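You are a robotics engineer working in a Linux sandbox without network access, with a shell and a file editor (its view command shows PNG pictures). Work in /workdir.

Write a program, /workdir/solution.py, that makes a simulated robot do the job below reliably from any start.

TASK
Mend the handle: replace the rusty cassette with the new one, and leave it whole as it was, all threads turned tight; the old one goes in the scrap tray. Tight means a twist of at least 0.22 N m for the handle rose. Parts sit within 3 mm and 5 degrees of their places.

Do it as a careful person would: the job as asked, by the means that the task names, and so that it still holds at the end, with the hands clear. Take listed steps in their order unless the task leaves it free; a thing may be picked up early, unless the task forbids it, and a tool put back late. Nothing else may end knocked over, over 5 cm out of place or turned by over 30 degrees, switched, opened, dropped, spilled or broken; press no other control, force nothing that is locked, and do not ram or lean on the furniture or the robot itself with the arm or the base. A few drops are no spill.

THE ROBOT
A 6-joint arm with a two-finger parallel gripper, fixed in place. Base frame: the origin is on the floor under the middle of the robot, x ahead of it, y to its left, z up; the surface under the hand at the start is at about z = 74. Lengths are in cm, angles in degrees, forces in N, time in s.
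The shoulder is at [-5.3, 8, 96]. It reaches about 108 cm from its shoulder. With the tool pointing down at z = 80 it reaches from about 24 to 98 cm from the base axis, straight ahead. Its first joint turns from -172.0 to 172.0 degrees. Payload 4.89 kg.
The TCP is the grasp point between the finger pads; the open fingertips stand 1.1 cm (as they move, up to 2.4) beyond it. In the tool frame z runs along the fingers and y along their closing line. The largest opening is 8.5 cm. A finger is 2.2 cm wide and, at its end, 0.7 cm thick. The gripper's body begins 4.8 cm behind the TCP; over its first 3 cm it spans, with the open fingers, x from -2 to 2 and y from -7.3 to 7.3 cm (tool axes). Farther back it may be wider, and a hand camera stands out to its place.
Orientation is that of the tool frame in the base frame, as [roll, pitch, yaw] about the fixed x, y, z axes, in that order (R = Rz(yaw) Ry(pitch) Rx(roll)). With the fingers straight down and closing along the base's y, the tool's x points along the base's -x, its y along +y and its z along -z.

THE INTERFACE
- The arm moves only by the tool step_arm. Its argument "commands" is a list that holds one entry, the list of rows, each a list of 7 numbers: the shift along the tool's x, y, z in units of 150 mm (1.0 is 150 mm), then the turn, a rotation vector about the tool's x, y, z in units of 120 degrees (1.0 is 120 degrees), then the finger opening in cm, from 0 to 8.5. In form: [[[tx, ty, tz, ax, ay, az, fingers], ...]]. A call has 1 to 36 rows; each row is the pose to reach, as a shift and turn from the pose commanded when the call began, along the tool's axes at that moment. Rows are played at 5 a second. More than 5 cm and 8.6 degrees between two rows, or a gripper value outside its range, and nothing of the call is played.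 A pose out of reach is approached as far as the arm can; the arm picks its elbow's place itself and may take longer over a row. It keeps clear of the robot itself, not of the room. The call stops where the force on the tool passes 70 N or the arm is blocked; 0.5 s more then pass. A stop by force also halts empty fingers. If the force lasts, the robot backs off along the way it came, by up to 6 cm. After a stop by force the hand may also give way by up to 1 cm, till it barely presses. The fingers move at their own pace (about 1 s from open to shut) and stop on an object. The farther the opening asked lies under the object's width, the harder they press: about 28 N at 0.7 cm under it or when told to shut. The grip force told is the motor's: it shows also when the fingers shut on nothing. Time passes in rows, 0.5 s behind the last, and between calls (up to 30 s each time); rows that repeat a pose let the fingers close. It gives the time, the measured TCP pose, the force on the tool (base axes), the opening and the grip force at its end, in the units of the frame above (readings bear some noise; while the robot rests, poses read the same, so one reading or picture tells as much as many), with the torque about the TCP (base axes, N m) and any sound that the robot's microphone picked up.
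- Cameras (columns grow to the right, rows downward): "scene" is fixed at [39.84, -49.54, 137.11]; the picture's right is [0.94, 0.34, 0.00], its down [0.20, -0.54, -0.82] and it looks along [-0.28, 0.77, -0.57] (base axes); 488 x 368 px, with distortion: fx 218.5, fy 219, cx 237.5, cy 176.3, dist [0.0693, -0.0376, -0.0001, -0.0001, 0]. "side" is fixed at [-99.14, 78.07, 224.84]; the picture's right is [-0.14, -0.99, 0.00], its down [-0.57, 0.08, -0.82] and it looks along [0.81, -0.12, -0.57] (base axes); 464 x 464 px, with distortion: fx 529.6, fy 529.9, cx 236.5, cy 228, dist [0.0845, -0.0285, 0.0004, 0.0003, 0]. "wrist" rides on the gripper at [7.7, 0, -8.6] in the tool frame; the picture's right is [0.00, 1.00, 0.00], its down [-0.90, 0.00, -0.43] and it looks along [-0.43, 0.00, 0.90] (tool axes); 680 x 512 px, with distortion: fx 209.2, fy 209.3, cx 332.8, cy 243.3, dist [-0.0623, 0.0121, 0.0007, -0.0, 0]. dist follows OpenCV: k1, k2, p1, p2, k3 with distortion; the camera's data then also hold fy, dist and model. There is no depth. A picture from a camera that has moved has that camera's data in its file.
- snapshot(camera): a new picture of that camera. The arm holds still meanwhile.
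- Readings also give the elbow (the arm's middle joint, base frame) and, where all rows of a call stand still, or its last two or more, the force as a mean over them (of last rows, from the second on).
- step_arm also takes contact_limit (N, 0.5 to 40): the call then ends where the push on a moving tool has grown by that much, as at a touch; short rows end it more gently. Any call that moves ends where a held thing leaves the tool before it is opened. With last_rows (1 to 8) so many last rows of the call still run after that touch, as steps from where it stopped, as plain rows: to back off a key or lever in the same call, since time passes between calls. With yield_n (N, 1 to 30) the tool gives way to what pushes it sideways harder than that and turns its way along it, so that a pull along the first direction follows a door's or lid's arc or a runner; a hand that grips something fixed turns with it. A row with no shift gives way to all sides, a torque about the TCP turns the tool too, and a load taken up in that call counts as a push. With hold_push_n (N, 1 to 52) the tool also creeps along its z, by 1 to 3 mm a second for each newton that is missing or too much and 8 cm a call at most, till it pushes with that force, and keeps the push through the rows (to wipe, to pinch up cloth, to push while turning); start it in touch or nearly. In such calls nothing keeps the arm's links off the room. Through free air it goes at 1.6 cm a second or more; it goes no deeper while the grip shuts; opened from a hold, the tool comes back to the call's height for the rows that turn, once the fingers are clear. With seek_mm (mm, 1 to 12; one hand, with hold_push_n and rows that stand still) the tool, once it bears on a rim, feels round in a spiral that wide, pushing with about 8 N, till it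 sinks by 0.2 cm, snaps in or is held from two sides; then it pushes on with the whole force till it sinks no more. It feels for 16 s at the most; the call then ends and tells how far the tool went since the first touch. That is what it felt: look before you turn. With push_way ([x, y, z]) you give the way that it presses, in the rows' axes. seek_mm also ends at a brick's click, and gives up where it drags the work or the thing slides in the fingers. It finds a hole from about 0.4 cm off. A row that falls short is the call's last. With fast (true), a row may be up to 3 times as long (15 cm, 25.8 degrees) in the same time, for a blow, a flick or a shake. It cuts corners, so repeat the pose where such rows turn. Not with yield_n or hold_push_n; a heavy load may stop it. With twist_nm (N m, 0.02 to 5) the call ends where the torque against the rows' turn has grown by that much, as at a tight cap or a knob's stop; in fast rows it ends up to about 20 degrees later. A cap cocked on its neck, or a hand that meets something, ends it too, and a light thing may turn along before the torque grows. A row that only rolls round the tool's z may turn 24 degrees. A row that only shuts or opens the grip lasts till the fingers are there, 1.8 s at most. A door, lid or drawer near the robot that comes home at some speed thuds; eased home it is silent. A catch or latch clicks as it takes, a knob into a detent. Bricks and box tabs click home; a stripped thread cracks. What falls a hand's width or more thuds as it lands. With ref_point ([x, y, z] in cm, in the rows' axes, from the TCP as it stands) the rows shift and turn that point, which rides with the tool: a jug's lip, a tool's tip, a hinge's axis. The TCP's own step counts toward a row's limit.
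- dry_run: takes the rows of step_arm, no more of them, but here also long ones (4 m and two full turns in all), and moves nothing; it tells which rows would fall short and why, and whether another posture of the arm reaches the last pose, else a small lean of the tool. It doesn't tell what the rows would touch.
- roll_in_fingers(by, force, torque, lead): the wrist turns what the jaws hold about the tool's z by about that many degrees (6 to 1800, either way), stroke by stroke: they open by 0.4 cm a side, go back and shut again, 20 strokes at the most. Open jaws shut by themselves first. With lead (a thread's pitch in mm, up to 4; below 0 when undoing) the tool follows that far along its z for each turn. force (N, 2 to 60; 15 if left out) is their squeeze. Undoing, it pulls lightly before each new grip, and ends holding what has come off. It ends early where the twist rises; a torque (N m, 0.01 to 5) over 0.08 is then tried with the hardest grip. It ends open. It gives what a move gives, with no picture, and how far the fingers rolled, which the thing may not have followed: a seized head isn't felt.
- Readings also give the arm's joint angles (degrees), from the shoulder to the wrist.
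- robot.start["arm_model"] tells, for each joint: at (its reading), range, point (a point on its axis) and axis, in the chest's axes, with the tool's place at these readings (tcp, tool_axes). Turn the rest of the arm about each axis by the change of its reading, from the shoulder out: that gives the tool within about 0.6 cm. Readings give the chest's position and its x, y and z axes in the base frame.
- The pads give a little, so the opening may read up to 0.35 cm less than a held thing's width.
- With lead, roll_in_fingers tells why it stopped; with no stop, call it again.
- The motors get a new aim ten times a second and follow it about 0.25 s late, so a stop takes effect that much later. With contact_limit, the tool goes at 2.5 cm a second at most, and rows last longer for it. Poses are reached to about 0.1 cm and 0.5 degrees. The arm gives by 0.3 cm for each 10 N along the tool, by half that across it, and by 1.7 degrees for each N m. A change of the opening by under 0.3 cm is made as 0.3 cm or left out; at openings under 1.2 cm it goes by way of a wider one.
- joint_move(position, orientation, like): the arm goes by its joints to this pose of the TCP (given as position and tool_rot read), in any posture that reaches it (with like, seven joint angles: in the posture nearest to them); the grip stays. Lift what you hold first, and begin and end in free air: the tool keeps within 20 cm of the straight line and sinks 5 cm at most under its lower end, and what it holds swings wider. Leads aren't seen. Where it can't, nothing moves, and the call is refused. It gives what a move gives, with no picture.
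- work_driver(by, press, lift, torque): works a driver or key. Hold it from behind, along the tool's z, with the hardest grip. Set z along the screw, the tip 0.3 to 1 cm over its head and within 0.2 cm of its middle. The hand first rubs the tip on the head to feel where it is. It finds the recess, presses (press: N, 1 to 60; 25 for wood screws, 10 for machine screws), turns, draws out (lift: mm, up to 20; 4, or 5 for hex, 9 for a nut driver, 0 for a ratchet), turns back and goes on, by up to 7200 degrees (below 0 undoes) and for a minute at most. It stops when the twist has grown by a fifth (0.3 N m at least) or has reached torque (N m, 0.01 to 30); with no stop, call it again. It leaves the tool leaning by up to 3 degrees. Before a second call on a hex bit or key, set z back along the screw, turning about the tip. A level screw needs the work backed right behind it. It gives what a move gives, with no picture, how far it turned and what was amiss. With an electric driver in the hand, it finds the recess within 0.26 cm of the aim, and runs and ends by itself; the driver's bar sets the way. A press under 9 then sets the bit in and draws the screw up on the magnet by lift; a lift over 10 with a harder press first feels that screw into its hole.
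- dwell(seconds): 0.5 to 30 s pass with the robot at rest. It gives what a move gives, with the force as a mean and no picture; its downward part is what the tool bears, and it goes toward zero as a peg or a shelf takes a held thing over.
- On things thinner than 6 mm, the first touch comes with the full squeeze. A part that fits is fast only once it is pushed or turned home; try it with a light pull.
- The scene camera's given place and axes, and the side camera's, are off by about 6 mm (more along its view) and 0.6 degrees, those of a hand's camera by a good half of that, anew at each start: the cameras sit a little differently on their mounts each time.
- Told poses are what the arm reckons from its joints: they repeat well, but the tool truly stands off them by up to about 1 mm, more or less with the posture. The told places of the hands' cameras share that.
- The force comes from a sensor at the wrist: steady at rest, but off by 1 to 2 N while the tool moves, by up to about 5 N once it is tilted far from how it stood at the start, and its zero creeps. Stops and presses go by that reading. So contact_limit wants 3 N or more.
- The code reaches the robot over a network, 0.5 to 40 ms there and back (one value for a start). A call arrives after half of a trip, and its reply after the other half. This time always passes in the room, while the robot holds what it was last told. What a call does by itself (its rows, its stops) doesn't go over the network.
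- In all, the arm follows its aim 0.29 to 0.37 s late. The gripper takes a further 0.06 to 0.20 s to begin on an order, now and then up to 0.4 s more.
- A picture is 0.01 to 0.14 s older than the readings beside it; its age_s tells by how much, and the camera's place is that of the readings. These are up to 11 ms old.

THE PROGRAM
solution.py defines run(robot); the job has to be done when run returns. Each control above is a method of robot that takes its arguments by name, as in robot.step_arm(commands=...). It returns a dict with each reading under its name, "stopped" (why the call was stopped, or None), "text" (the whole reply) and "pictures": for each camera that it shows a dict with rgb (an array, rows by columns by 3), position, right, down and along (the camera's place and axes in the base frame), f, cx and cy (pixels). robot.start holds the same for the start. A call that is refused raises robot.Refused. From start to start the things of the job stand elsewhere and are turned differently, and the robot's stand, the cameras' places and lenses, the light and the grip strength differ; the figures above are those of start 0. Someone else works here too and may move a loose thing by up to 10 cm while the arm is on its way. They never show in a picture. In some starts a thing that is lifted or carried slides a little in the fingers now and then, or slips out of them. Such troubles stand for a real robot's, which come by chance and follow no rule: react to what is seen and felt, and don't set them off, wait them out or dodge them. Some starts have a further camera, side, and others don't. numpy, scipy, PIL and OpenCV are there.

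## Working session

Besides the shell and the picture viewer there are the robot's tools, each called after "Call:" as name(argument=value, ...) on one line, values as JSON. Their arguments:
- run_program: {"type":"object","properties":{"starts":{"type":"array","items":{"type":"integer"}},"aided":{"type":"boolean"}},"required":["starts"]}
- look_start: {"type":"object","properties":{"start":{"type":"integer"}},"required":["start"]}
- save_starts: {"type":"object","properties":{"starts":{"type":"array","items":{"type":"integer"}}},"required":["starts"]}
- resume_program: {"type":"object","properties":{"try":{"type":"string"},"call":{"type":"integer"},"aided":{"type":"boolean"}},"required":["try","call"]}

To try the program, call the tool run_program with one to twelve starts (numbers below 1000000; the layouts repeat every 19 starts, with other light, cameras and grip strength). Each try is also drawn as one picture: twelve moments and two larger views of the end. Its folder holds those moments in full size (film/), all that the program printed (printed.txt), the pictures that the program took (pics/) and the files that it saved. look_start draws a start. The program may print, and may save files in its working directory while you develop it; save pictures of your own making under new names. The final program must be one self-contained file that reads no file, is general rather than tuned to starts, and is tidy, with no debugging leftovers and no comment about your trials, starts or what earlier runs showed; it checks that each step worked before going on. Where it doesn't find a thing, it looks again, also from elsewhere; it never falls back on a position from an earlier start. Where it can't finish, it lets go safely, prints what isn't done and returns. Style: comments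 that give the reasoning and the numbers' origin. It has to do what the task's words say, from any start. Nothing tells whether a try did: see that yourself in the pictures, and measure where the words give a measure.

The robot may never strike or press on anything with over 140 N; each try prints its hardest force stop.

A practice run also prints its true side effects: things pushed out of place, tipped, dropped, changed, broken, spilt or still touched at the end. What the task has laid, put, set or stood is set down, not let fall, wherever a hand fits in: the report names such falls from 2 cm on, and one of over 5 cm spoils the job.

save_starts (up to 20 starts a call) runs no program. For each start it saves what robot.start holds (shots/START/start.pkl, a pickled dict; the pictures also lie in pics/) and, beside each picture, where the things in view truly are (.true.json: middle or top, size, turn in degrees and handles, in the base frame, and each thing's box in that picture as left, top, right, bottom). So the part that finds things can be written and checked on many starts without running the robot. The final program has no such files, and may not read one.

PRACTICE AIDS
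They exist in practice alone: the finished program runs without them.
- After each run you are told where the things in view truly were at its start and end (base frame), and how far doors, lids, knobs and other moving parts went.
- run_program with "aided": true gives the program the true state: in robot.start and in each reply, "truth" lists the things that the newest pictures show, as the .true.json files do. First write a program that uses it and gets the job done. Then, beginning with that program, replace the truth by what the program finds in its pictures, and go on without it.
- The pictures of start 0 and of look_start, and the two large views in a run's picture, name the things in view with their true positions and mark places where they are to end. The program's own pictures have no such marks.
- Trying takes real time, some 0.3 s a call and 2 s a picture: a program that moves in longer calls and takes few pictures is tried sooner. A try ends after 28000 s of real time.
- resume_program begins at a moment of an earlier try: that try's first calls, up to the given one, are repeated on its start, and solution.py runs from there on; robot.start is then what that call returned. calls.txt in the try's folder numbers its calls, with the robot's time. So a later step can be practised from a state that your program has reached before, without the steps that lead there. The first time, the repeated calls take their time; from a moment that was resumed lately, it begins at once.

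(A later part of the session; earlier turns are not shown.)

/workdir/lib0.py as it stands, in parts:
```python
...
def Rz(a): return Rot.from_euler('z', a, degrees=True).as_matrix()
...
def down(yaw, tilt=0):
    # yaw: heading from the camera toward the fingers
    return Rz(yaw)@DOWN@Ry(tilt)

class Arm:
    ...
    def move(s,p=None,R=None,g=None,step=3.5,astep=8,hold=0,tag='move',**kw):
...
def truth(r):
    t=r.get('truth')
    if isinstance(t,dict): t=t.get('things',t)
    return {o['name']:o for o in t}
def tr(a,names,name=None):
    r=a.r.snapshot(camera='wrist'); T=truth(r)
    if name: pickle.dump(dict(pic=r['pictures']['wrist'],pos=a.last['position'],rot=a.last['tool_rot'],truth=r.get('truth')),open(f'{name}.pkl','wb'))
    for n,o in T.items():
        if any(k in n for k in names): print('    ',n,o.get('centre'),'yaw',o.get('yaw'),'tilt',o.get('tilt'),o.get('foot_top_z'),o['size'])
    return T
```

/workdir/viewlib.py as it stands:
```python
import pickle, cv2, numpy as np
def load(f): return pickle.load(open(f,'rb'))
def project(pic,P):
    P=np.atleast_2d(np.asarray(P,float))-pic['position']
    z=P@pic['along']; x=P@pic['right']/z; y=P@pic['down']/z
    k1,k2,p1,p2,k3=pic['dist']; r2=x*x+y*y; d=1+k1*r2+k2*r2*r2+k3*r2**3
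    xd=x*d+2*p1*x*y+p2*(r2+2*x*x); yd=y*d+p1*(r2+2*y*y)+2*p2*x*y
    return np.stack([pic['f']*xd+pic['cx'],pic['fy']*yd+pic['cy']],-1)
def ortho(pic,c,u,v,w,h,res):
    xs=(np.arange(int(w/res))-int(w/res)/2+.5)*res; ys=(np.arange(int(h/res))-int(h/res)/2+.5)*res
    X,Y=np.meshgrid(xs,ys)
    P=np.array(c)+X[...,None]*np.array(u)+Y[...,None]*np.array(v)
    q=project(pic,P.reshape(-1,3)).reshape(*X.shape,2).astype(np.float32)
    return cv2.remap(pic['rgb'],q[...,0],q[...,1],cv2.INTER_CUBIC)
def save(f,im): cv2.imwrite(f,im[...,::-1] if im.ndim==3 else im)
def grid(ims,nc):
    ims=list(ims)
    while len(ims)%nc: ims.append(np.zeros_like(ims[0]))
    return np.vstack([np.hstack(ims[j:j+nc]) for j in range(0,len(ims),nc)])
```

```bash
cd /workdir; head -18 runs/005_start17/printed.txt | cut -c1-200; tail -3 runs/005_start17/calls.txt
cat > main0.py <<'EOF'
def run(robot):
    a=Arm(robot); a.grip=4
    c=np.array([9.2,75.7]); yaw=-45
    D=lambda x,y,z: np.array([c[0],c[1],0])+Rz(yaw)@[x,y,z]
    a.move(R=down(yaw+180))
    a.move(R=down(yaw+90))
    tr(a,['rose','bush','rusty'],f'e0')
    a.move(D(-10,-12,88))
    a.move(D(-10,-12,78))
    tr(a,['rose'],f'e1')
    a.move(D(-10,-12,75),step=.3,contact_limit=3)
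    tr(a,['rose'],f'e2')
    a.move(g=6.5,hold=2)
    a.move(a.p+[0,0,6])
    tr(a,['rose'],f'e3')
    a.move(D(-10,-12,88))
    a.move(D(0,0,88))
    tr(a,['rose','bush','rusty'],f'e4')
    a.move(D(0,0,83),g=8.5)
    tr(a,['rose','bush','rusty'],f'e5')
    a.move(D(0,0,81))
    tr(a,['rose','bush','rusty'],f'e6')
    a.move(D(0,0,86))
    a.move(D(0,0,85),down(yaw+90,-35))
    a.move(D(0,0,82),down(yaw+90,-35))
    tr(a,['rose','bush','rusty'],f'e7')
    a.move(D(0,0,86),down(yaw+90))
    a.move(D(0,0,83),down(yaw+90),g=5)
EOF
cat lib0.py main0.py > solution.py
```

```text
roll t 191.8 p [9.18, 75.69, 81.23] r [180.0, 0.3, 44.8] F [0.1, 0.2, 0.1] T [-0.06, 0.0, 0.01] w 6.51 0.1 stop None j [77.3, 46.5, 0.0, 73.9, 120.1, 89.8, -147.5]
      ['mean force: [0.05, 0.04, 0.01]', 'fingers rolled: -180.0', 'strokes: 2']
     nylon bush [9.2, 75.7, 80.2] yaw -45.0 tilt 0 [79.6, 80.8] [3.7, 3.7, 1.2]
     handle rose [9.2, 75.7, 79.6] yaw -137.0 tilt 0 [78.8, 80.4] [5.2, 5.2, 1.6]
roll t 213.5 p [9.24, 75.69, 81.32] r [179.9, 0.2, 44.8] F [0.0, 0.7, 0.2] T [-0.11, -0.02, 0.0] w 6.51 0.0 stop None j [77.3, 46.4, 0.0, 73.8, 120.0, 89.9, -147.4]
      ['mean force: [-0.01, 0.43, -0.08]', 'fingers rolled: -180.0', 'strokes: 2']
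     nylon bush [9.2, 75.7, 80.2] yaw -45.0 tilt 0 [79.6, 80.8] [3.7, 3.7, 1.2]
     handle rose [9.2, 75.6, 79.6] yaw 42.0 tilt 0 [78.8, 80.4] [5.2, 5.2, 1.6]
roll t 235.1 p [9.23, 75.66, 81.35] r [179.9, 0.1, 44.8] F [-0.4, 0.0, 0.0] T [0.0, -0.05, 0.0] w 6.51 0.1 stop None j [77.4, 46.3, 0.0, 74.0, 120.1, 90.0, -147.5]
      ['mean force: [-0.34, 0.13, -0.19]', 'fingers rolled: -180.0', 'strokes: 2']
     nylon bush [9.2, 75.7, 80.2] yaw -45.0 tilt 0 [79.6, 80.8] [3.7, 3.7, 1.2]
     handle rose [9.2, 75.7, 79.6] yaw -138.0 tilt 0 [78.8, 80.4] [5.2, 5.2, 1.6]
roll t 256.8 p [9.22, 75.7, 81.37] r [-180.0, 0.2, 44.7] F [0.1, 0.1, -0.7] T [-0.03, 0.02, 0.02] w 6.51 0.0 stop None j [77.3, 46.4, 0.0, 73.8, 120.0, 89.9, -147.3]
      ['mean force: [0.09, 0.09, -0.64]', 'fingers rolled: -180.0', 'strokes: 2']
     nylon bush [9.2, 75.7, 80.2] yaw -45.0 tilt 0 [79.6, 80.8] [3.7, 3.7, 1.2]
     handle rose [9.2, 75.7, 79.6] yaw 42.0 tilt 0 [78.8, 80.4] [5.2, 5.2, 1.6]
roll t 278.2 p [9.24, 75.69, 81.49] r [179.9, 0.2, 44.6] F [0.1, -0.2, -0.6] T [0.02, 0.01, 0.01] w 6.51 0.0 stop None j [77.3, 46.3, 0.0, 73.8, 119.8, 89.9, -147.3]
      ['mean force: [0.2, -0.05, -0.7]', 'fingers rolled: -180.0', 'strokes: 2']
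80 320.0 s snapshot
81 323.1 s step_arm
82 323.1 s snapshot
```

Call:
resume_program(try="005_start17", call=84, aided=true)

```text
refused: call: 1 to 82 in that try
```

Call:
resume_program(try="005_start17", call=82, aided=true)

```text
start 17: the program ran to its end; ended at 349 s after 24 calls; force stops 0; side effects: none; picture: runs/006_start17/film.png
truly, at the start (base frame, cm): cassette middle [3.0, 55.6, 74.4], turned 33.0 degrees; nylon bush middle [9.2, 75.7, 80.2], turned -45.0 degrees; handle rose middle [9.2, 75.7, 79.3], turned -45.0 degrees; door lever middle [13.3, 71.6, 83.0], turned -45.0 degrees; lev scrap top [38.2, 51.6, 74.4], turned -45.0 degrees; scrap tray middle [38.2, 51.6, 75.5], turned -45.0 degrees; leaflet middle [39.0, 85.5, 87.3], turned -57.0 degrees
truly, at the end (base frame, cm): cassette middle [3.0, 55.6, 74.4], turned 33.0 degrees; nylon bush middle [9.2, 75.7, 80.2], turned -45.0 degrees; handle rose middle [-6.3, 74.3, 74.8], turned 42.0 degrees; door lever middle [16.0, 66.1, 78.1], turned 45.0 degrees; rusty cassette middle [9.2, 75.7, 79.2], turned -45.0 degrees; lev scrap top [38.2, 51.6, 74.4], turned -45.0 degrees; lever rest middle [-3.9, 101.5, 76.1], turned -45.0 degrees; leaflet middle [39.0, 85.5, 87.3], turned -57.0 degrees; scrap tray middle [38.2, 51.6, 75.5], turned -45.0 degrees
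] [5.2, 5.2, 1.6]
move t 337.9 p [-6.36, 74.26, 87.98] r [179.8, 0.1, -135.1] F [0.2, 0.5, -0.7] T [-0.09, 0.02, 0.0] w 6.51 0.1 stop None j [89.2, 41.4, 0.0, 72.4, 113.9, 89.9, 44.3]
move t 339.6 p [9.2, 75.69, 88.01] r [179.7, 0.0, -135.1] F [0.0, 0.4, -0.3] T [-0.08, -0.03, 0.0] w 6.51 0.1 stop None j [77.3, 42.0, 0.0, 71.1, 113.3, 89.8, 32.4]
     nylon bush [9.2, 75.7, 80.2] yaw -45.0 tilt 0 [79.6, 80.8] [3.7, 3.7, 1.2]
     handle rose [-6.3, 74.3, 74.8] yaw 42.0 tilt 0 [74.0, 75.6] [5.2, 5.2, 1.6]
     rusty cassette [9.2, 75.7, 79.2] yaw -45.0 tilt 0 [78.8, 79.6] [3.8, 3.8, 0.8]
move t 340.7 p [9.21, 75.66, 83.01] r [179.8, 0.0, -135.1] F [0.6, 0.7, 0.0] T [-0.1, 0.08, 0.01] w 8.52 0.2 stop None j [77.3, 45.1, 0.0, 73.6, 118.8, 89.8, 32.4]
     nylon bush [9.2, 75.7, 80.2] yaw -45.0 tilt 0 [79.6, 80.8] [3.7, 3.7, 1.2]
     handle rose [-6.3, 74.3, 74.8] yaw 42.0 tilt 0 [74.0, 75.6] [5.2, 5.2, 1.6]
     rusty cassette [9.2, 75.7, 79.2] yaw -45.0 tilt 0 [78.8, 79.6] [3.8, 3.8, 0.8]
move t 341.6 p [9.22, 75.69, 81.01] r [179.8, 0.0, -135.1] F [0.6, 0.4, -0.2] T [-0.06, 0.08, 0.0] w 8.52 0.1 stop None j [77.3, 46.5, 0.0, 74.3, 120.9, 89.8, 32.4]
     nylon bush [9.2, 75.7, 80.2] yaw -45.0 tilt 0 [79.6, 80.8] [3.7, 3.7, 1.2]
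     handle rose [-6.3, 74.3, 74.8] yaw 42.0 tilt 0 [74.0, 75.6] [5.2, 5.2, 1.6]
     rusty cassette [9.2, 75.7, 79.2] yaw -45.0 tilt 0 [78.8, 79.6] [3.8, 3.8, 0.8]
move t 342.7 p [9.24, 75.69, 86.02] r [179.7, 0.0, -135.1] F [0.7, -0.5, -0.4] T [0.08, 0.12, -0.02] w 8.52 0.2 stop None j [77.3, 43.2, 0.0, 72.2, 115.5, 89.8, 32.4]
move t 344.4 p [9.16, 75.71, 85.0] r [-179.9, 35.0, -134.8] F [-0.4, -0.7, -1.0] T [0.14, -0.12, -0.01] w 8.52 0.1 stop None j [84.1, 41.7, 0.0, 93.1, 163.3, 111.2, 33.5]
move t 345.3 p [9.17, 75.71, 82.02] r [-179.9, 35.1, -134.9] F [-0.4, -0.2, -0.4] T [0.03, -0.09, -0.05] w 8.52 0.1 stop None j [84.1, 44.7, 0.0, 93.4, 166.6, 111.3, 33.5]
     nylon bush [9.2, 75.7, 80.2] yaw -45.0 tilt 0 [79.6, 80.8] [3.7, 3.7, 1.2]
     handle rose [-6.3, 74.3, 74.8] yaw 42.0 tilt 0 [74.0, 75.6] [5.2, 5.2, 1.6]
     rusty cassette [9.2, 75.7, 79.2] yaw -45.0 tilt 0 [78.8, 79.6] [3.8, 3.8, 0.8]
move t 347.0 p [9.15, 75.71, 86.0] r [-179.9, 0.1, -134.8] F [0.3, -0.3, -0.3] T [0.03, 0.04, -0.02] w 8.52 0.1 stop None j [77.5, 43.3, 0.0, 72.0, 115.4, 90.2, 32.3]
move t 348.6 p [9.2, 75.65, 82.99] r [-179.9, 0.1, -134.8] F [0.3, 0.2, 0.1] T [-0.05, 0.05, 0.01] w 5.01 0.1 stop None j [77.4, 45.1, 0.0, 73.5, 118.7, 90.1, 32.2]
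```

```bash
cd /workdir; R=$(ls -d runs/* | tail -1); tail -1 $R/calls.txt; python3 -c "
from viewlib import *
R='$R/'
save('v/a.png',grid([cv2.resize(load(R+f'e{n}.pkl')['pic']['rgb'][170:370,230:430],None,fx=2.4,fy=2.4,interpolation=cv2.INTER_CUBIC) for n in range(8)],4))
"
```

```text
106 348.6 s step_arm
```

View /workdir/v/a.png

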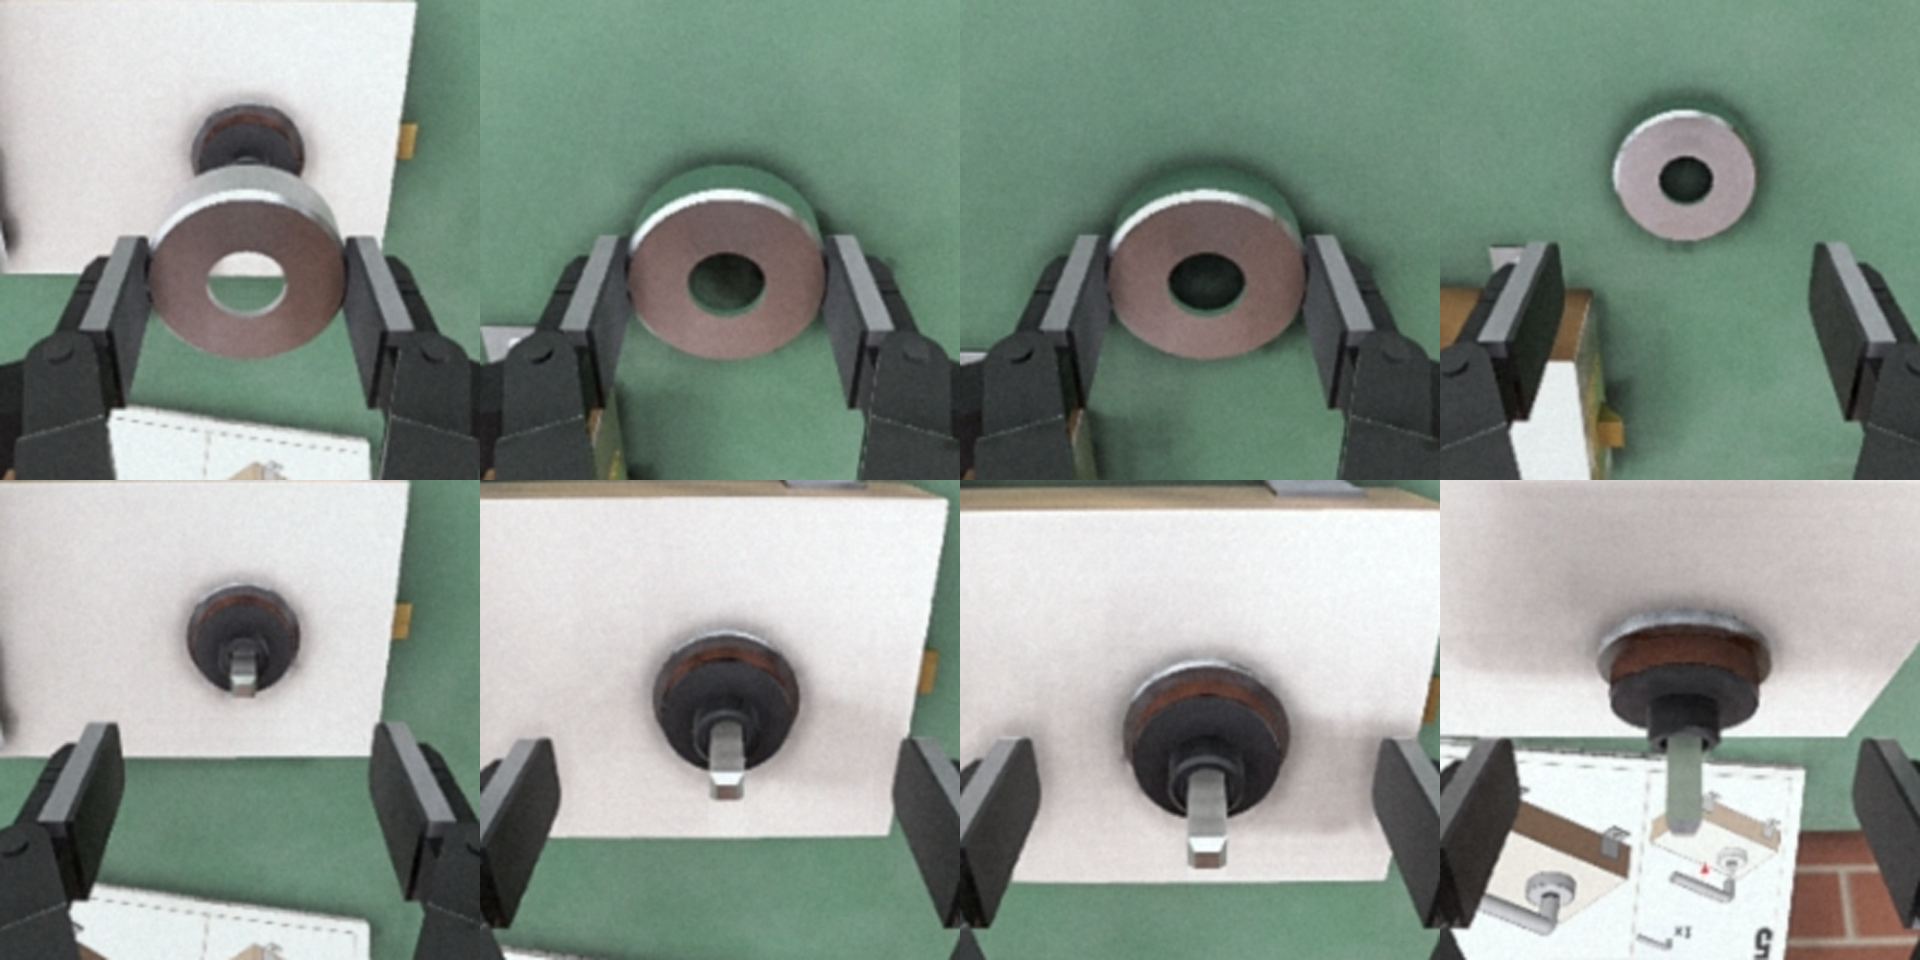

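```bash
cd /workdir; cat > main0.py <<'EOF'
def run(robot):
    a=Arm(robot); a.grip=5
    c=np.array([9.2,75.7]); yaw=-45
    D=lambda x,y,z: np.array([c[0],c[1],0])+Rz(yaw)@[x,y,z]
    a.move(D(0,0,83),down(yaw+90),g=2.6,hold=2)
    a.move(D(0,0,81.5),step=.2,contact_limit=3)
    a.move(a.p+[0,0,.2])
    a.move(g=0,hold=3)
    tr(a,['bush','rusty'],f'e0')
    a.move(a.p+[0,0,.5],hold=2)
    tr(a,['bush','rusty'])
    a.move(D(0,0,88),step=1,hold=2)
    tr(a,['bush','rusty'],f'e1')
    a.move(D(-1,-14,88))
    a.move(D(-1,-14,78))
    a.move(D(-1,-14,75),step=.3,contact_limit=3)
    a.move(g=3,hold=2)
    a.move(a.p+[0,0,4],g=3)
    a.move(g=8.5)
    tr(a,['bush','rusty'],f'e2')
    a.move(a.p+[0,0,8])
    a.move(D(0,0,88))
    a.move(D(0,0,82),g=5.2)
    tr(a,['bush','rusty'],f'e3')
    a.move(D(0,0,81.15),step=.2,contact_limit=3)
    a.move(g=2.5,hold=3)
    a.move(a.p+[0,0,.5],hold=2)
    tr(a,['bush','rusty'])
    a.move(D(0,0,88),step=1,hold=2)
    tr(a,['bush','rusty'],f'e4')
    a.move([38.2,51.6,88])
    a.move([38.2,51.6,78.5])
    a.move([38.2,51.6,75.5],step=.3,contact_limit=3)
    a.move(g=5,hold=2)
    a.move(a.p+[0,0,8])
    tr(a,['rusty'],f'e5')
    a.move(a.p+[0,0,4])
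    a.move(D(0,0,88),g=8.5)
    a.move(D(0,0,82))
    tr(a,['rusty'],f'e6')
    a.move(D(0,0,88))
    a.move([3,55.6,88],down(33),g=5.2)
    a.move([3,55.6,78])
    tr(a,['cass'],f'e7')
    a.move([3,55.6,75.5],step=.2,contact_limit=3)
    a.move(a.p+[0,0,.35],hold=2)
    a.move(g=2.5,hold=3)
    tr(a,['cass'],f'e8')
    a.move(a.p+[0,0,12])
    a.move(D(0,0,88),down(45))
    a.move(D(0,0,86.5),hold=2)
    tr(a,['cass'],f'e9')
EOF
cat lib0.py main0.py > solution.py
```

```text
(no output)
```

Call:
resume_program(try="006_start17", call=106, aided=true)

```text
start 17: the program ran to its end; ended at 409 s after 48 calls; force stops 0; side effects: none; picture: runs/007_start17/film.png
truly, at the start (base frame, cm): cassette middle [3.0, 55.6, 74.4], turned 33.0 degrees; nylon bush middle [9.2, 75.7, 80.2], turned -45.0 degrees; handle rose middle [9.2, 75.7, 79.3], turned -45.0 degrees; door lever middle [13.3, 71.6, 83.0], turned -45.0 degrees; lev scrap top [38.2, 51.6, 74.4], turned -45.0 degrees; scrap tray middle [38.2, 51.6, 75.5], turned -45.0 degrees; leaflet middle [39.0, 85.5, 87.3], turned -57.0 degrees
truly, at the end (base frame, cm): cassette middle [-2.6, 52.5, 74.4], turned 46.0 degrees; nylon bush middle [-1.5, 66.5, 74.6], turned -29.0 degrees; handle rose middle [-6.3, 74.3, 74.8], turned 42.0 degrees; door lever middle [16.0, 66.1, 78.1], turned 45.0 degrees; rusty cassette middle [38.2, 51.7, 74.8], turned -45.0 degrees; lev scrap top [38.2, 51.6, 74.4], turned -45.0 degrees; lever rest middle [-3.9, 101.5, 76.1], turned -45.0 degrees; leaflet middle [39.0, 85.5, 87.3], turned -57.0 degrees; scrap tray middle [38.2, 51.6, 75.5], turned -45.0 degrees
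.1 p [9.15, 75.67, 82.11] r [-179.9, 0.0, -135.3] F [0.2, 0.1, -0.4] T [-0.01, 0.02, 0.01] w 8.52 0.1 stop None j [77.4, 45.8, 0.0, 73.7, 119.4, 90.1, 32.7]
     rusty cassette [38.2, 51.7, 74.8] yaw -45.0 tilt 0 [74.4, 75.2] [3.8, 3.8, 0.8]
move t 394.2 p [9.14, 75.61, 88.06] r [-179.9, 0.0, -135.3] F [-0.2, 0.0, -0.6] T [-0.02, -0.02, -0.01] w 8.52 0.0 stop None j [77.4, 42.0, 0.0, 71.0, 113.0, 90.1, 32.7]
move t 396.3 p [2.97, 55.48, 88.05] r [179.9, 0.0, -146.9] F [0.5, 1.0, -0.7] T [-0.15, 0.08, 0.0] w 5.25 0.1 stop None j [79.1, 17.9, 0.0, 110.2, 128.2, 89.9, 46.0]
move t 397.6 p [2.99, 55.49, 78.05] r [-180.0, -0.2, -146.9] F [-0.2, 0.2, -0.3] T [-0.02, -0.04, 0.0] w 5.25 0.1 stop None j [79.1, 28.3, 0.0, 114.2, 142.4, 89.9, 46.0]
     cassette [-2.6, 52.5, 74.4] yaw 46.0 tilt 0 [74.0, 74.8] [3.8, 3.8, 0.8]
move t 400.7 p [2.97, 55.46, 76.03] r [-180.0, -0.1, -146.9] F [0.8, -0.5, 0.0] T [0.11, 0.09, 0.02] w 5.25 0.2 stop stopped in row 13: the force on the tool changed by as much as was asked; the commanded pose now lies on the row's line, as far along as the tool got j [79.1, 30.7, 0.0, 114.7, 145.4, 89.9, 46.0]
      ["stopped in row 13: the force on the tool changed by as much as was asked; the commanded pose now lies on the row's line, as far along as the tool got"]
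move t 402.0 p [2.97, 55.47, 76.4] r [-180.0, -0.1, -146.9] F [0.9, -0.4, -0.4] T [0.03, 0.12, 0.0] w 5.25 0.1 stop None j [79.1, 30.3, 0.0, 114.7, 144.9, 89.9, 46.0]
      ['mean force: [0.64, -0.38, -0.25]']
move t 404.1 p [2.97, 55.47, 76.4] r [-180.0, -0.1, -146.9] F [0.8, -0.3, -0.3] T [0.0, 0.1, 0.0] w 2.52 0.1 stop None j [79.1, 30.3, 0.0, 114.7, 144.9, 89.9, 46.0]
      ['mean force: [0.68, -0.32, -0.3]']
     cassette [-2.6, 52.5, 74.4] yaw 46.0 tilt 0 [74.0, 74.8] [3.8, 3.8, 0.8]
move t 405.5 p [2.97, 55.45, 88.41] r [179.9, -0.1, -146.9] F [0.3, -0.7, -0.8] T [0.07, 0.06, 0.01] w 2.52 0.1 stop None j [79.1, 17.6, 0.0, 110.0, 127.6, 89.9, 46.0]
move t 407.6 p [9.18, 75.77, 88.01] r [-179.9, 0.0, -134.9] F [-0.1, -0.2, -0.6] T [0.04, -0.03, -0.01] w 2.52 0.0 stop None j [77.5, 42.2, 0.0, 70.7, 112.8, 90.1, 32.3]
move t 408.9 p [9.19, 75.7, 86.55] r [-179.9, 0.1, -134.9] F [0.4, -0.3, 0.1] T [0.03, 0.04, 0.0] w 2.52 0.1 stop None j [77.4, 43.0, 0.0, 71.7, 114.8, 90.1, 32.3]
      ['mean force: [0.43, 0.0, -0.06]']
     cassette [-2.6, 52.5, 74.4] yaw 46.0 tilt 0 [74.0, 74.8] [3.8, 3.8, 0.8]
     rusty cassette [38.2, 51.7, 74.8] yaw -45.0 tilt 0 [74.4, 75.2] [3.8, 3.8, 0.8]
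```

```bash
cd /workdir; R=$(ls -d runs/* | tail -1); tail -1 $R/calls.txt; sed 's/ j \[.*//' $R/printed.txt | cut -c1-190; python3 -c "
from viewlib import *
R='$R/'
save('v/a.png',grid([cv2.resize(load(R+f'e{n}.pkl')['pic']['rgb'][170:370,230:430],None,fx=2.4,fy=2.4,interpolation=cv2.INTER_CUBIC) for n in range(10)],4))
"
```

```text
154 408.9 s snapshot
move t 349.8 p [9.23, 75.75, 82.99] r [-179.9, 0.1, -135.3] F [0.2, 0.2, -0.1] T [-0.06, 0.05, -0.01] w 2.61 0.0 stop None
      ['mean force: [0.24, 0.25, -0.2]']
move t 351.7 p [9.23, 75.76, 82.21] r [-179.9, 0.1, -135.3] F [0.5, -0.1, 0.8] T [0.01, 0.06, 0.02] w 2.61 0.0 stop stopped in row 7: the force on the tool changed by as much as was asked; t
      ["stopped in row 7: the force on the tool changed by as much as was asked; the commanded pose now lies on the row's line, as far along as the tool got"]
move t 352.6 p [9.21, 75.76, 82.42] r [-179.9, 0.1, -135.3] F [0.5, -0.2, -0.2] T [0.01, 0.05, 0.0] w 2.61 0.1 stop None
move t 354.4 p [9.21, 75.76, 82.44] r [-179.9, 0.1, -135.3] F [0.4, -0.3, 0.2] T [0.03, 0.04, 0.0] w 1.8 31.6 stop None
      ['mean force: [0.44, -0.42, -0.05]']
     nylon bush [9.1, 75.7, 80.2] yaw -45.0 tilt 0 [79.6, 80.8] [3.7, 3.7, 1.2]
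     rusty cassette [9.2, 75.7, 79.2] yaw -45.0 tilt 0 [78.8, 79.6] [3.8, 3.8, 0.8]
move t 355.8 p [9.21, 75.78, 82.93] r [-179.9, 0.1, -135.3] F [0.0, 0.0, -0.6] T [0.0, -0.03, -0.02] w 1.8 31.4 stop None
      ['mean force: [0.1, -0.03, -0.86]']
     nylon bush [9.1, 75.7, 80.7] yaw -45.0 tilt 0 [80.1, 81.3] [3.7, 3.7, 1.2]
     rusty cassette [9.2, 75.7, 79.2] yaw -45.0 tilt 0 [78.8, 79.6] [3.8, 3.8, 0.8]
move t 358.1 p [9.2, 75.71, 88.02] r [-179.9, 0.1, -135.3] F [0.2, -0.4, -0.4] T [0.04, 0.04, -0.01] w 1.8 31.8 stop None
      ['mean force: [0.26, -0.32, -0.46]']
     nylon bush [9.1, 75.6, 85.8] yaw -45.0 tilt 0 [85.2, 86.4] [3.7, 3.7, 1.2]
     rusty cassette [9.2, 75.7, 79.2] yaw -45.0 tilt 0 [78.8, 79.6] [3.8, 3.8, 0.8]
move t 359.8 p [-1.38, 66.5, 88.05] r [-179.9, 0.1, -135.3] F [0.2, -0.4, -0.7] T [0.07, 0.03, 0.0] w 1.77 32.1 stop None
move t 361.1 p [-1.41, 66.48, 78.07] r [-179.9, 0.1, -135.3] F [-0.2, 0.1, -0.4] T [-0.03, -0.03, 0.02] w 1.77 31.3 stop None
move t 362.9 p [-1.43, 66.51, 76.76] r [-179.9, 0.1, -135.3] F [0.5, 0.2, -0.5] T [-0.04, 0.05, 0.01] w 1.77 31.2 stop stopped in row 7: the force on the tool changed by as much as was asked
      ["stopped in row 7: the force on the tool changed by as much as was asked; the commanded pose now lies on the row's line, as far along as the tool got"]
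move t 364.6 p [-1.43, 66.51, 76.76] r [-179.9, 0.1, -135.3] F [0.5, 0.3, -0.5] T [-0.06, 0.06, 0.01] w 2.97 0.0 stop None
      ['mean force: [0.47, 0.14, -0.5]']
move t 365.7 p [-1.43, 66.45, 80.77] r [-179.9, 0.1, -135.3] F [-0.3, 0.5, -0.8] T [-0.09, -0.03, -0.02] w 2.97 0.1 stop None
move t 367.4 p [-1.43, 66.46, 80.78] r [-179.9, 0.1, -135.3] F [-0.4, 0.3, -1.2] T [-0.06, -0.05, -0.02] w 8.52 0.1 stop None
      ['mean force: [-0.41, 0.54, -0.93]']
     nylon bush [-1.5, 66.5, 74.6] yaw -29.0 tilt 0 [74.0, 75.2] [3.7, 3.7, 1.2]
move t 368.7 p [-1.45, 66.49, 88.73] r [-179.9, 0.1, -135.3] F [0.6, -0.4, -0.3] T [0.04, 0.08, -0.01] w 8.52 0.1 stop None
move t 370.4 p [9.18, 75.71, 87.92] r [-179.9, 0.0, -135.3] F [0.1, -0.1, -1.0] T [0.01, 0.02, 0.0] w 8.52 0.0 stop None
move t 371.4 p [9.19, 75.73, 81.95] r [-179.9, 0.0, -135.3] F [-0.1, -0.6, -0.2] T [0.09, -0.02, 0.03] w 5.25 0.0 stop None
     nylon bush [-1.5, 66.5, 74.6] yaw -29.0 tilt 0 [74.0, 75.2] [3.7, 3.7, 1.2]
     rusty cassette [9.2, 75.7, 79.2] yaw -45.0 tilt 0 [78.8, 79.6] [3.8, 3.8, 0.8]
move t 373.1 p [9.16, 75.71, 81.11] r [-179.9, 0.0, -135.3] F [0.5, 0.5, 0.2] T [-0.08, 0.07, 0.02] w 5.25 0.1 stop None
move t 375.0 p [9.17, 75.7, 81.12] r [-179.9, 0.0, -135.3] F [0.6, 0.0, 0.3] T [-0.08, -0.01, 0.03] w 3.75 31.9 stop None
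      ['mean force: [0.73, 0.01, 0.31]']
move t 376.3 p [9.2, 75.68, 81.61] r [-179.9, 0.0, -135.3] F [0.4, 0.3, -0.7] T [-0.08, 0.03, 0.02] w 3.75 31.9 stop None
      ['mean force: [0.57, 0.22, -0.82]']
     nylon bush [-1.5, 66.5, 74.6] yaw -29.0 tilt 0 [74.0, 75.2] [3.7, 3.7, 1.2]
     rusty cassette [9.2, 75.7, 79.7] yaw -45.0 tilt 0 [79.3, 80.1] [3.8, 3.8, 0.8]
move t 378.8 p [9.18, 75.7, 87.96] r [-179.9, 0.0, -135.3] F [0.2, -0.2, -1.1] T [0.02, 0.04, -0.03] w 3.75 32.0 stop None
      ['mean force: [0.11, -0.32, -0.86]']
     nylon bush [-1.5, 66.5, 74.6] yaw -29.0 tilt 0 [74.0, 75.2] [3.7, 3.7, 1.2]
     rusty cassette [9.2, 75.7, 86.0] yaw -45.0 tilt 0 [85.6, 86.4] [3.8, 3.8, 0.8]
move t 381.7 p [38.26, 51.71, 87.88] r [-179.9, 0.0, -135.3] F [-0.3, 0.5, -0.6] T [-0.08, -0.06, 0.0] w 3.75 31.6 stop None
move t 383.0 p [38.27, 51.71, 78.36] r [-179.9, 0.0, -135.3] F [0.0, -0.1, -0.7] T [-0.02, -0.01, 0.0] w 3.75 31.7 stop None
move t 385.1 p [38.25, 51.68, 76.72] r [-179.9, 0.0, -135.3] F [0.2, 0.2, 0.1] T [-0.05, 0.04, 0.01] w 3.75 31.9 stop stopped in row 8: the force on the tool changed by as much as was asked;
      ["stopped in row 8: the force on the tool changed by as much as was asked; the commanded pose now lies on the row's line, as far along as the tool got"]
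move t 386.8 p [38.25, 51.68, 76.72] r [-179.9, 0.0, -135.3] F [0.2, 0.5, -0.5] T [-0.08, 0.03, 0.02] w 5.04 0.0 stop None
      ['mean force: [0.1, 0.32, -0.25]']
move t 388.1 p [38.24, 51.65, 84.68] r [-179.9, 0.0, -135.3] F [-0.1, 0.0, -1.1] T [-0.03, -0.03, -0.01] w 5.04 0.1 stop None
     rusty cassette [38.2, 51.7, 74.8] yaw -45.0 tilt 0 [74.4, 75.2] [3.8, 3.8, 0.8]
move t 389.1 p [38.22, 51.66, 88.7] r [-179.9, 0.0, -135.3] F [0.6, 0.5, -0.4] T [-0.08, 0.08, -0.01] w 5.04 0.2 stop None
move t 392.0 p [9.14, 75.63, 88.03] r [-179.7, 0.0, -135.3] F [0.5, 0.4, -1.0] T [-0.05, 0.09, -0.01] w 8.52 0.1 stop None
move t 393.1 p [9.15, 75.67, 82.11] r [-179.9, 0.0, -135.3] F [0.2, 0.1, -0.4] T [-0.01, 0.02, 0.01] w 8.52 0.1 stop None
     rusty cassette [38.2, 51.7, 74.8] yaw -45.0 tilt 0 [74.4, 75.2] [3.8, 3.8, 0.8]
move t 394.2 p [9.14, 75.61, 88.06] r [-179.9, 0.0, -135.3] F [-0.2, 0.0, -0.6] T [-0.02, -0.02, -0.01] w 8.52 0.0 stop None
move t 396.3 p [2.97, 55.48, 88.05] r [179.9, 0.0, -146.9] F [0.5, 1.0, -0.7] T [-0.15, 0.08, 0.0] w 5.25 0.1 stop None
move t 397.6 p [2.99, 55.49, 78.05] r [-180.0, -0.2, -146.9] F [-0.2, 0.2, -0.3] T [-0.02, -0.04, 0.0] w 5.25 0.1 stop None
     cassette [-2.6, 52.5, 74.4] yaw 46.0 tilt 0 [74.0, 74.8] [3.8, 3.8, 0.8]
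move t 400.7 p [2.97, 55.46, 76.03] r [-180.0, -0.1, -146.9] F [0.8, -0.5, 0.0] T [0.11, 0.09, 0.02] w 5.25 0.2 stop stopped in row 13: the force on the tool changed by as much as was asked;
      ["stopped in row 13: the force on the tool changed by as much as was asked; the commanded pose now lies on the row's line, as far along as the tool got"]
move t 402.0 p [2.97, 55.47, 76.4] r [-180.0, -0.1, -146.9] F [0.9, -0.4, -0.4] T [0.03, 0.12, 0.0] w 5.25 0.1 stop None
      ['mean force: [0.64, -0.38, -0.25]']
move t 404.1 p [2.97, 55.47, 76.4] r [-180.0, -0.1, -146.9] F [0.8, -0.3, -0.3] T [0.0, 0.1, 0.0] w 2.52 0.1 stop None
      ['mean force: [0.68, -0.32, -0.3]']
     cassette [-2.6, 52.5, 74.4] yaw 46.0 tilt 0 [74.0, 74.8] [3.8, 3.8, 0.8]
move t 405.5 p [2.97, 55.45, 88.41] r [179.9, -0.1, -146.9] F [0.3, -0.7, -0.8] T [0.07, 0.06, 0.01] w 2.52 0.1 stop None
move t 407.6 p [9.18, 75.77, 88.01] r [-179.9, 0.0, -134.9] F [-0.1, -0.2, -0.6] T [0.04, -0.03, -0.01] w 2.52 0.0 stop None
move t 408.9 p [9.19, 75.7, 86.55] r [-179.9, 0.1, -134.9] F [0.4, -0.3, 0.1] T [0.03, 0.04, 0.0] w 2.52 0.1 stop None
      ['mean force: [0.43, 0.0, -0.06]']
     cassette [-2.6, 52.5, 74.4] yaw 46.0 tilt 0 [74.0, 74.8] [3.8, 3.8, 0.8]
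     rusty cassette [38.2, 51.7, 74.8] yaw -45.0 tilt 0 [74.4, 75.2] [3.8, 3.8, 0.8]
```

View /workdir/v/a.png

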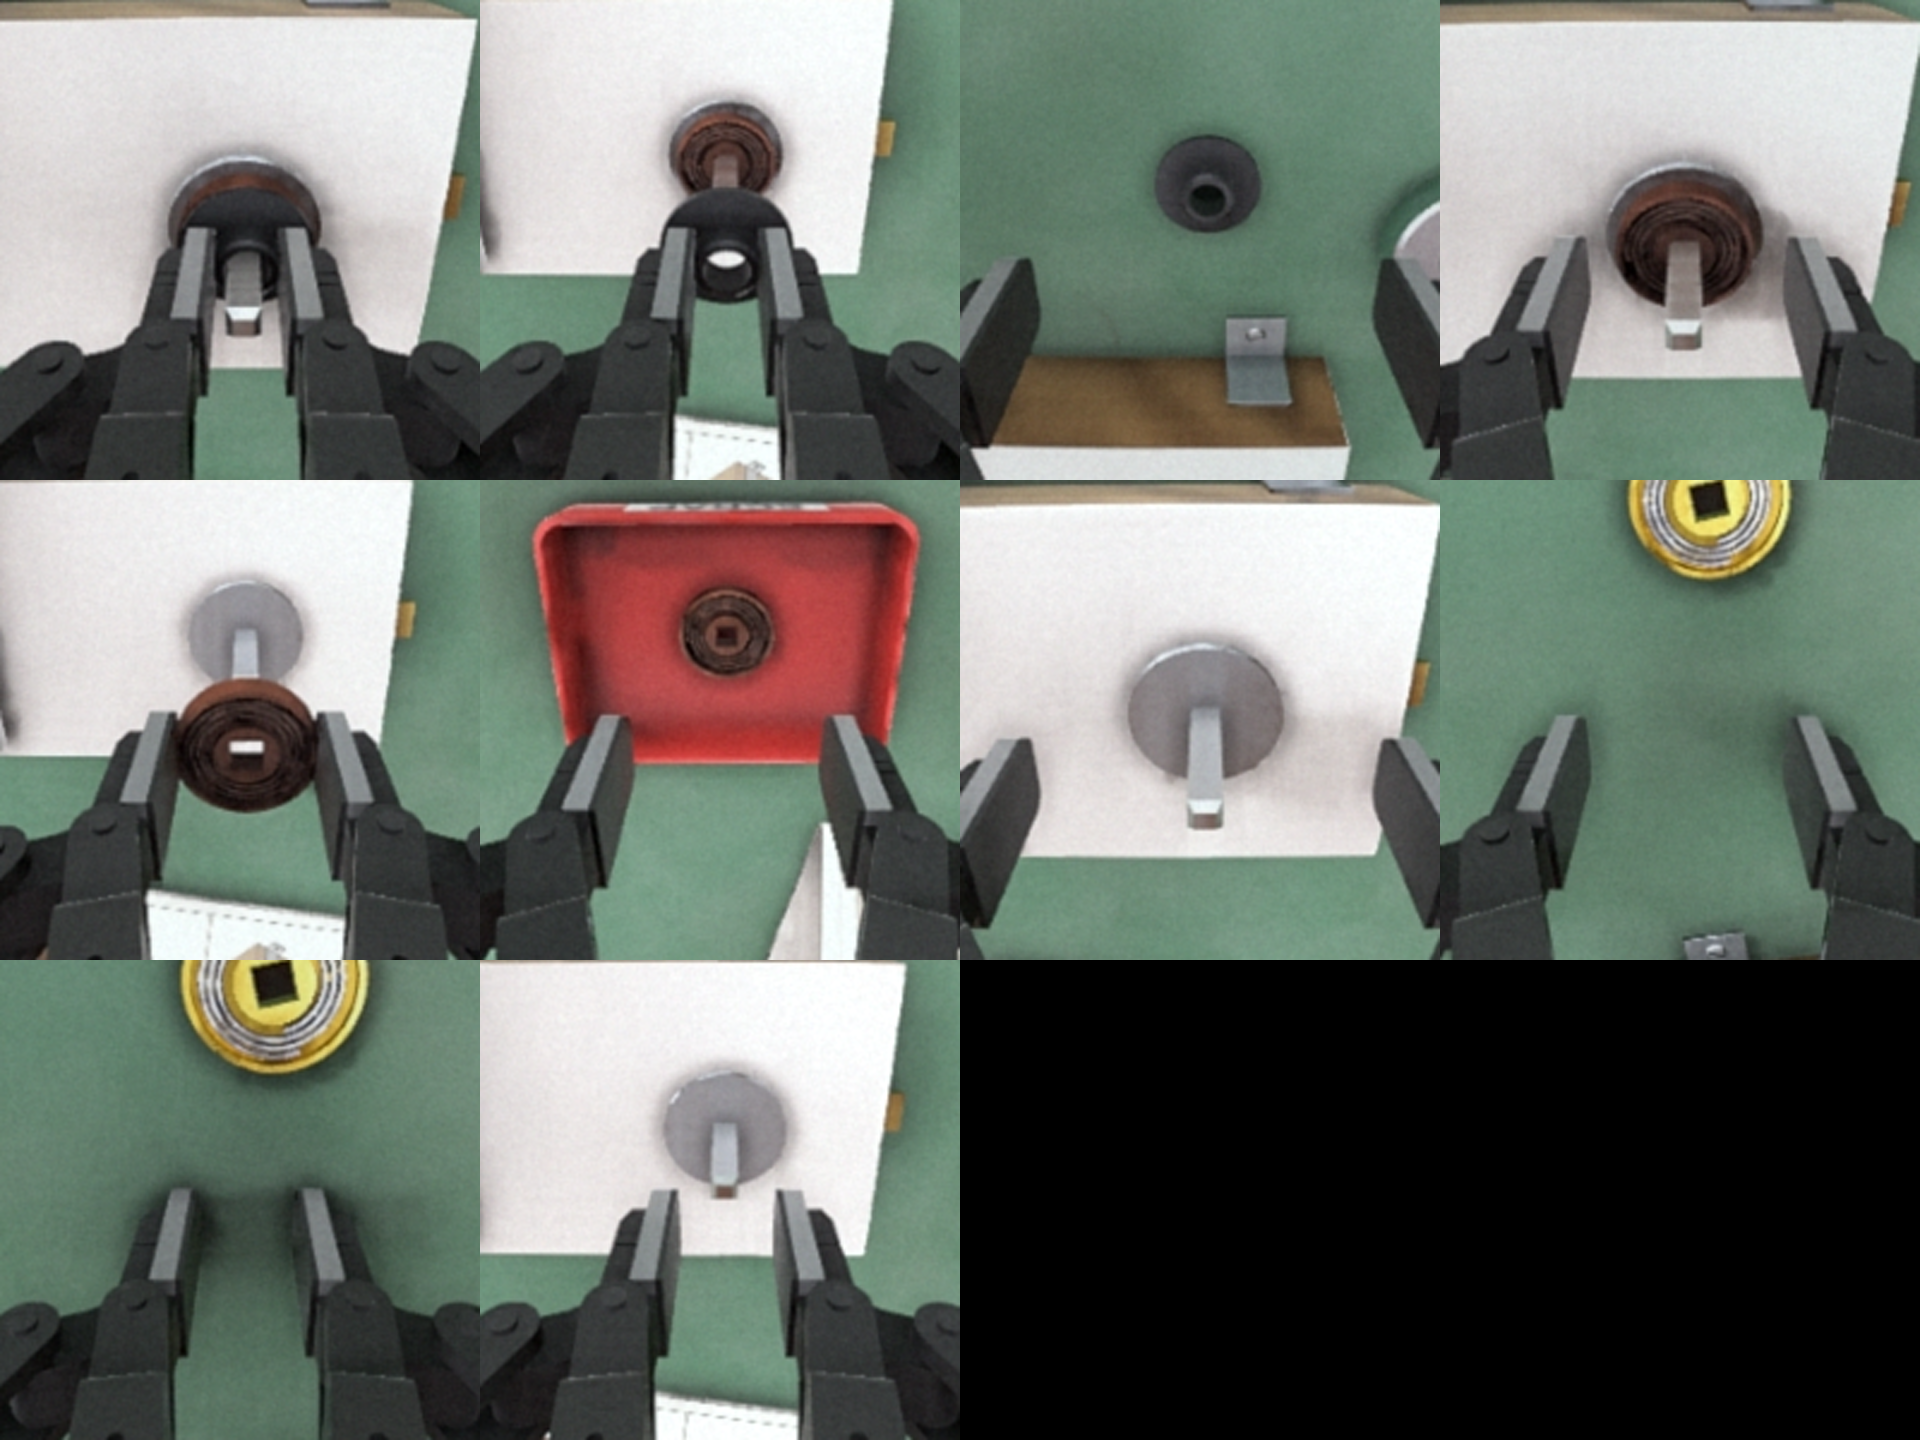

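```bash
cd /workdir; cat > main0.py <<'EOF'
def run(robot):
    a=Arm(robot); a.grip=5.2
    c=np.array([9.2,75.7]); yaw=-45
    D=lambda x,y,z: np.array([c[0],c[1],0])+Rz(yaw)@[x,y,z]
    a.move([-2.6,52.5,88],down(46),g=5.2)
    a.move([-2.6,52.5,78])
    tr(a,['cass'],f'e0')
    a.move([-2.6,52.5,76.35],step=.5,contact_limit=3,hold=2)
    a.move(g=2.5,hold=3)
    tr(a,['cass'],f'e1')
    a.move(a.p+[0,0,12])
    a.move(D(0,0,88),down(45))
    a.move(D(0,0,86.5),hold=2)
    tr(a,['cass'],f'e2')
    a.move(D(0,0,80.8),step=.3,contact_limit=4)
    tr(a,['cass'],f'e3')
EOF
cat lib0.py main0.py > solution.py
```

```text
(no output)
```

Call:
resume_program(try="007_start17", call=154, aided=true)

```text
start 17: the program ran to its end; ended at 424 s after 12 calls; force stops 0; side effects: lev cassette is still touched; picture: runs/008_start17/film.png
truly, at the start (base frame, cm): cassette middle [3.0, 55.6, 74.4], turned 33.0 degrees; nylon bush middle [9.2, 75.7, 80.2], turned -45.0 degrees; handle rose middle [9.2, 75.7, 79.3], turned -45.0 degrees; door lever middle [13.3, 71.6, 83.0], turned -45.0 degrees; lev scrap top [38.2, 51.6, 74.4], turned -45.0 degrees; scrap tray middle [38.2, 51.6, 75.5], turned -45.0 degrees; leaflet middle [39.0, 85.5, 87.3], turned -57.0 degrees
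truly, at the end (base frame, cm): cassette middle [9.2, 75.7, 82.9], turned 45.0 degrees; nylon bush middle [-1.5, 66.5, 74.6], turned -45.0 degrees; handle rose middle [-6.3, 74.3, 74.8], turned 42.0 degrees; door lever middle [16.0, 66.1, 78.1], turned 45.0 degrees; rusty cassette middle [38.3, 51.7, 74.8], turned -45.0 degrees; lev scrap top [38.2, 51.6, 74.4], turned -45.0 degrees; lever rest middle [-3.9, 101.5, 76.1], turned -45.0 degrees; leaflet middle [39.0, 85.5, 87.3], turned -57.0 degrees; scrap tray middle [38.2, 51.6, 75.5], turned -45.0 degrees
move t 411.1 p [-2.5, 52.45, 88.06] r [180.0, 0.1, -134.1] F [0.4, 0.0, -0.1] T [0.01, 0.07, 0.0] w 5.25 0.0 stop None j [84.6, 15.0, 0.0, 114.2, 129.3, 90.1, 38.7]
move t 412.4 p [-2.53, 52.4, 78.11] r [-179.9, -0.1, -134.1] F [0.1, 0.2, -0.3] T [-0.03, 0.01, 0.02] w 5.25 0.1 stop None j [84.6, 26.0, 0.0, 118.4, 144.3, 90.1, 38.8]
     cassette [-2.6, 52.5, 74.4] yaw 46.0 tilt 0 [74.0, 74.8] [3.8, 3.8, 0.8]
move t 414.3 p [-2.53, 52.43, 76.43] r [-179.9, 0.0, -134.1] F [0.1, -0.2, -0.4] T [0.01, 0.02, 0.02] w 5.25 0.2 stop None j [84.6, 28.1, 0.0, 118.8, 146.9, 90.0, 38.8]
      ['mean force: [0.02, -0.17, -0.35]']
move t 416.4 p [-2.54, 52.43, 76.45] r [-179.9, 0.0, -133.6] F [0.0, 0.1, 0.0] T [-0.04, 0.03, 0.02] w 3.75 32.1 stop None j [84.7, 28.1, 0.0, 118.8, 146.8, 90.0, 38.3]
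      ['mean force: [-0.03, -0.25, -0.01]']
     cassette [-2.5, 52.4, 74.4] yaw 46.0 tilt 0 [74.0, 74.8] [3.8, 3.8, 0.8]
move t 417.9 p [-2.52, 52.46, 88.46] r [-179.9, 0.0, -133.6] F [0.0, 0.1, -1.6] T [-0.02, 0.0, -0.01] w 3.75 32.1 stop None j [84.6, 14.7, 0.0, 113.8, 128.5, 90.0, 38.3]
move t 420.2 p [9.25, 75.73, 88.04] r [-179.8, -0.2, -134.6] F [-0.1, -0.6, -1.3] T [0.08, -0.03, 0.0] w 3.75 31.5 stop None j [77.4, 42.3, 0.0, 70.5, 112.5, 90.1, 32.0]
move t 421.5 p [9.25, 75.7, 86.48] r [-179.8, -0.2, -134.6] F [0.5, 0.4, -0.8] T [-0.08, 0.06, 0.0] w 3.75 32.3 stop None j [77.4, 43.1, 0.0, 71.4, 114.2, 90.1, 32.0]
      ['mean force: [0.42, 0.21, -0.75]']
     cassette [9.3, 75.7, 84.5] yaw 45.0 tilt 0 [84.1, 84.9] [3.8, 3.8, 0.8]
     rusty cassette [38.3, 51.7, 74.8] yaw -45.0 tilt 0 [74.4, 75.2] [3.8, 3.8, 0.8]
move t 423.6 p [9.23, 75.69, 84.97] r [-179.8, -0.2, -134.6] F [0.0, -0.7, -0.8] T [0.01, 0.09, 0.0] w 3.75 32.2 stop stopped in row 8: the force on the tool changed by as much as was asked; the commanded pose now lies on the row's line, as far along as the tool got j [77.4, 44.0, 0.0, 72.2, 115.9, 90.1, 32.0]
      ["stopped in row 8: the force on the tool changed by as much as was asked; the commanded pose now lies on the row's line, as far along as the tool got"]
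     cassette [9.2, 75.7, 82.9] yaw 45.0 tilt 0 [82.5, 83.4] [3.8, 3.8, 0.8]
     rusty cassette [38.3, 51.7, 74.8] yaw -45.0 tilt 0 [74.4, 75.2] [3.8, 3.8, 0.8]
```

```bash
cd /workdir; cat > main0.py <<'EOF'
def run(robot):
    a=Arm(robot); a.grip=2.5
    c=np.array([9.2,75.7]); yaw=-45
    D=lambda x,y,z: np.array([c[0],c[1],0])+Rz(yaw)@[x,y,z]
    a.show=lambda t:None
    out=[]
    for dx,dy,da in [(0,0,0),(-.1,0,0),(.1,0,0),(0,-.1,0),(0,.1,0),(-.2,0,0),(.2,0,0),(0,-.2,0),(0,.2,0),(.35,0,0),(0,0,-3),(0,0,3),(0,0,-6),(0,0,6),(0,0,12)]:
        a.move(a.p*[1,1,0]+[0,0,85.8],step=1)
        a.move(D(dx,dy,85.8),down(45+da),hold=2)
        p0=a.pos
        a.move(D(dx,dy,83.2),step=.15,contact_limit=6)
        T=truth(robot.snapshot(camera='wrist'))['cassette']
        print(dx,dy,da,'from',(Rz(-yaw)@(p0-D(0,0,0))).round(2),'to',(Rz(-yaw)@(a.pos-D(0,0,0))).round(2),a.last['tool_rot'],a.last['force'],bool(a.last['stopped']),T['centre'],T['yaw'],T['tilt'])
    a.move(a.p*[1,1,0]+[0,0,85.8],step=1)
    a.move(D(0,0,85.8),down(45),hold=2)
EOF
cat lib0.py main0.py > solution.py; tail -1 runs/008*/calls.txt
```

```text
166 423.6 s snapshot
```

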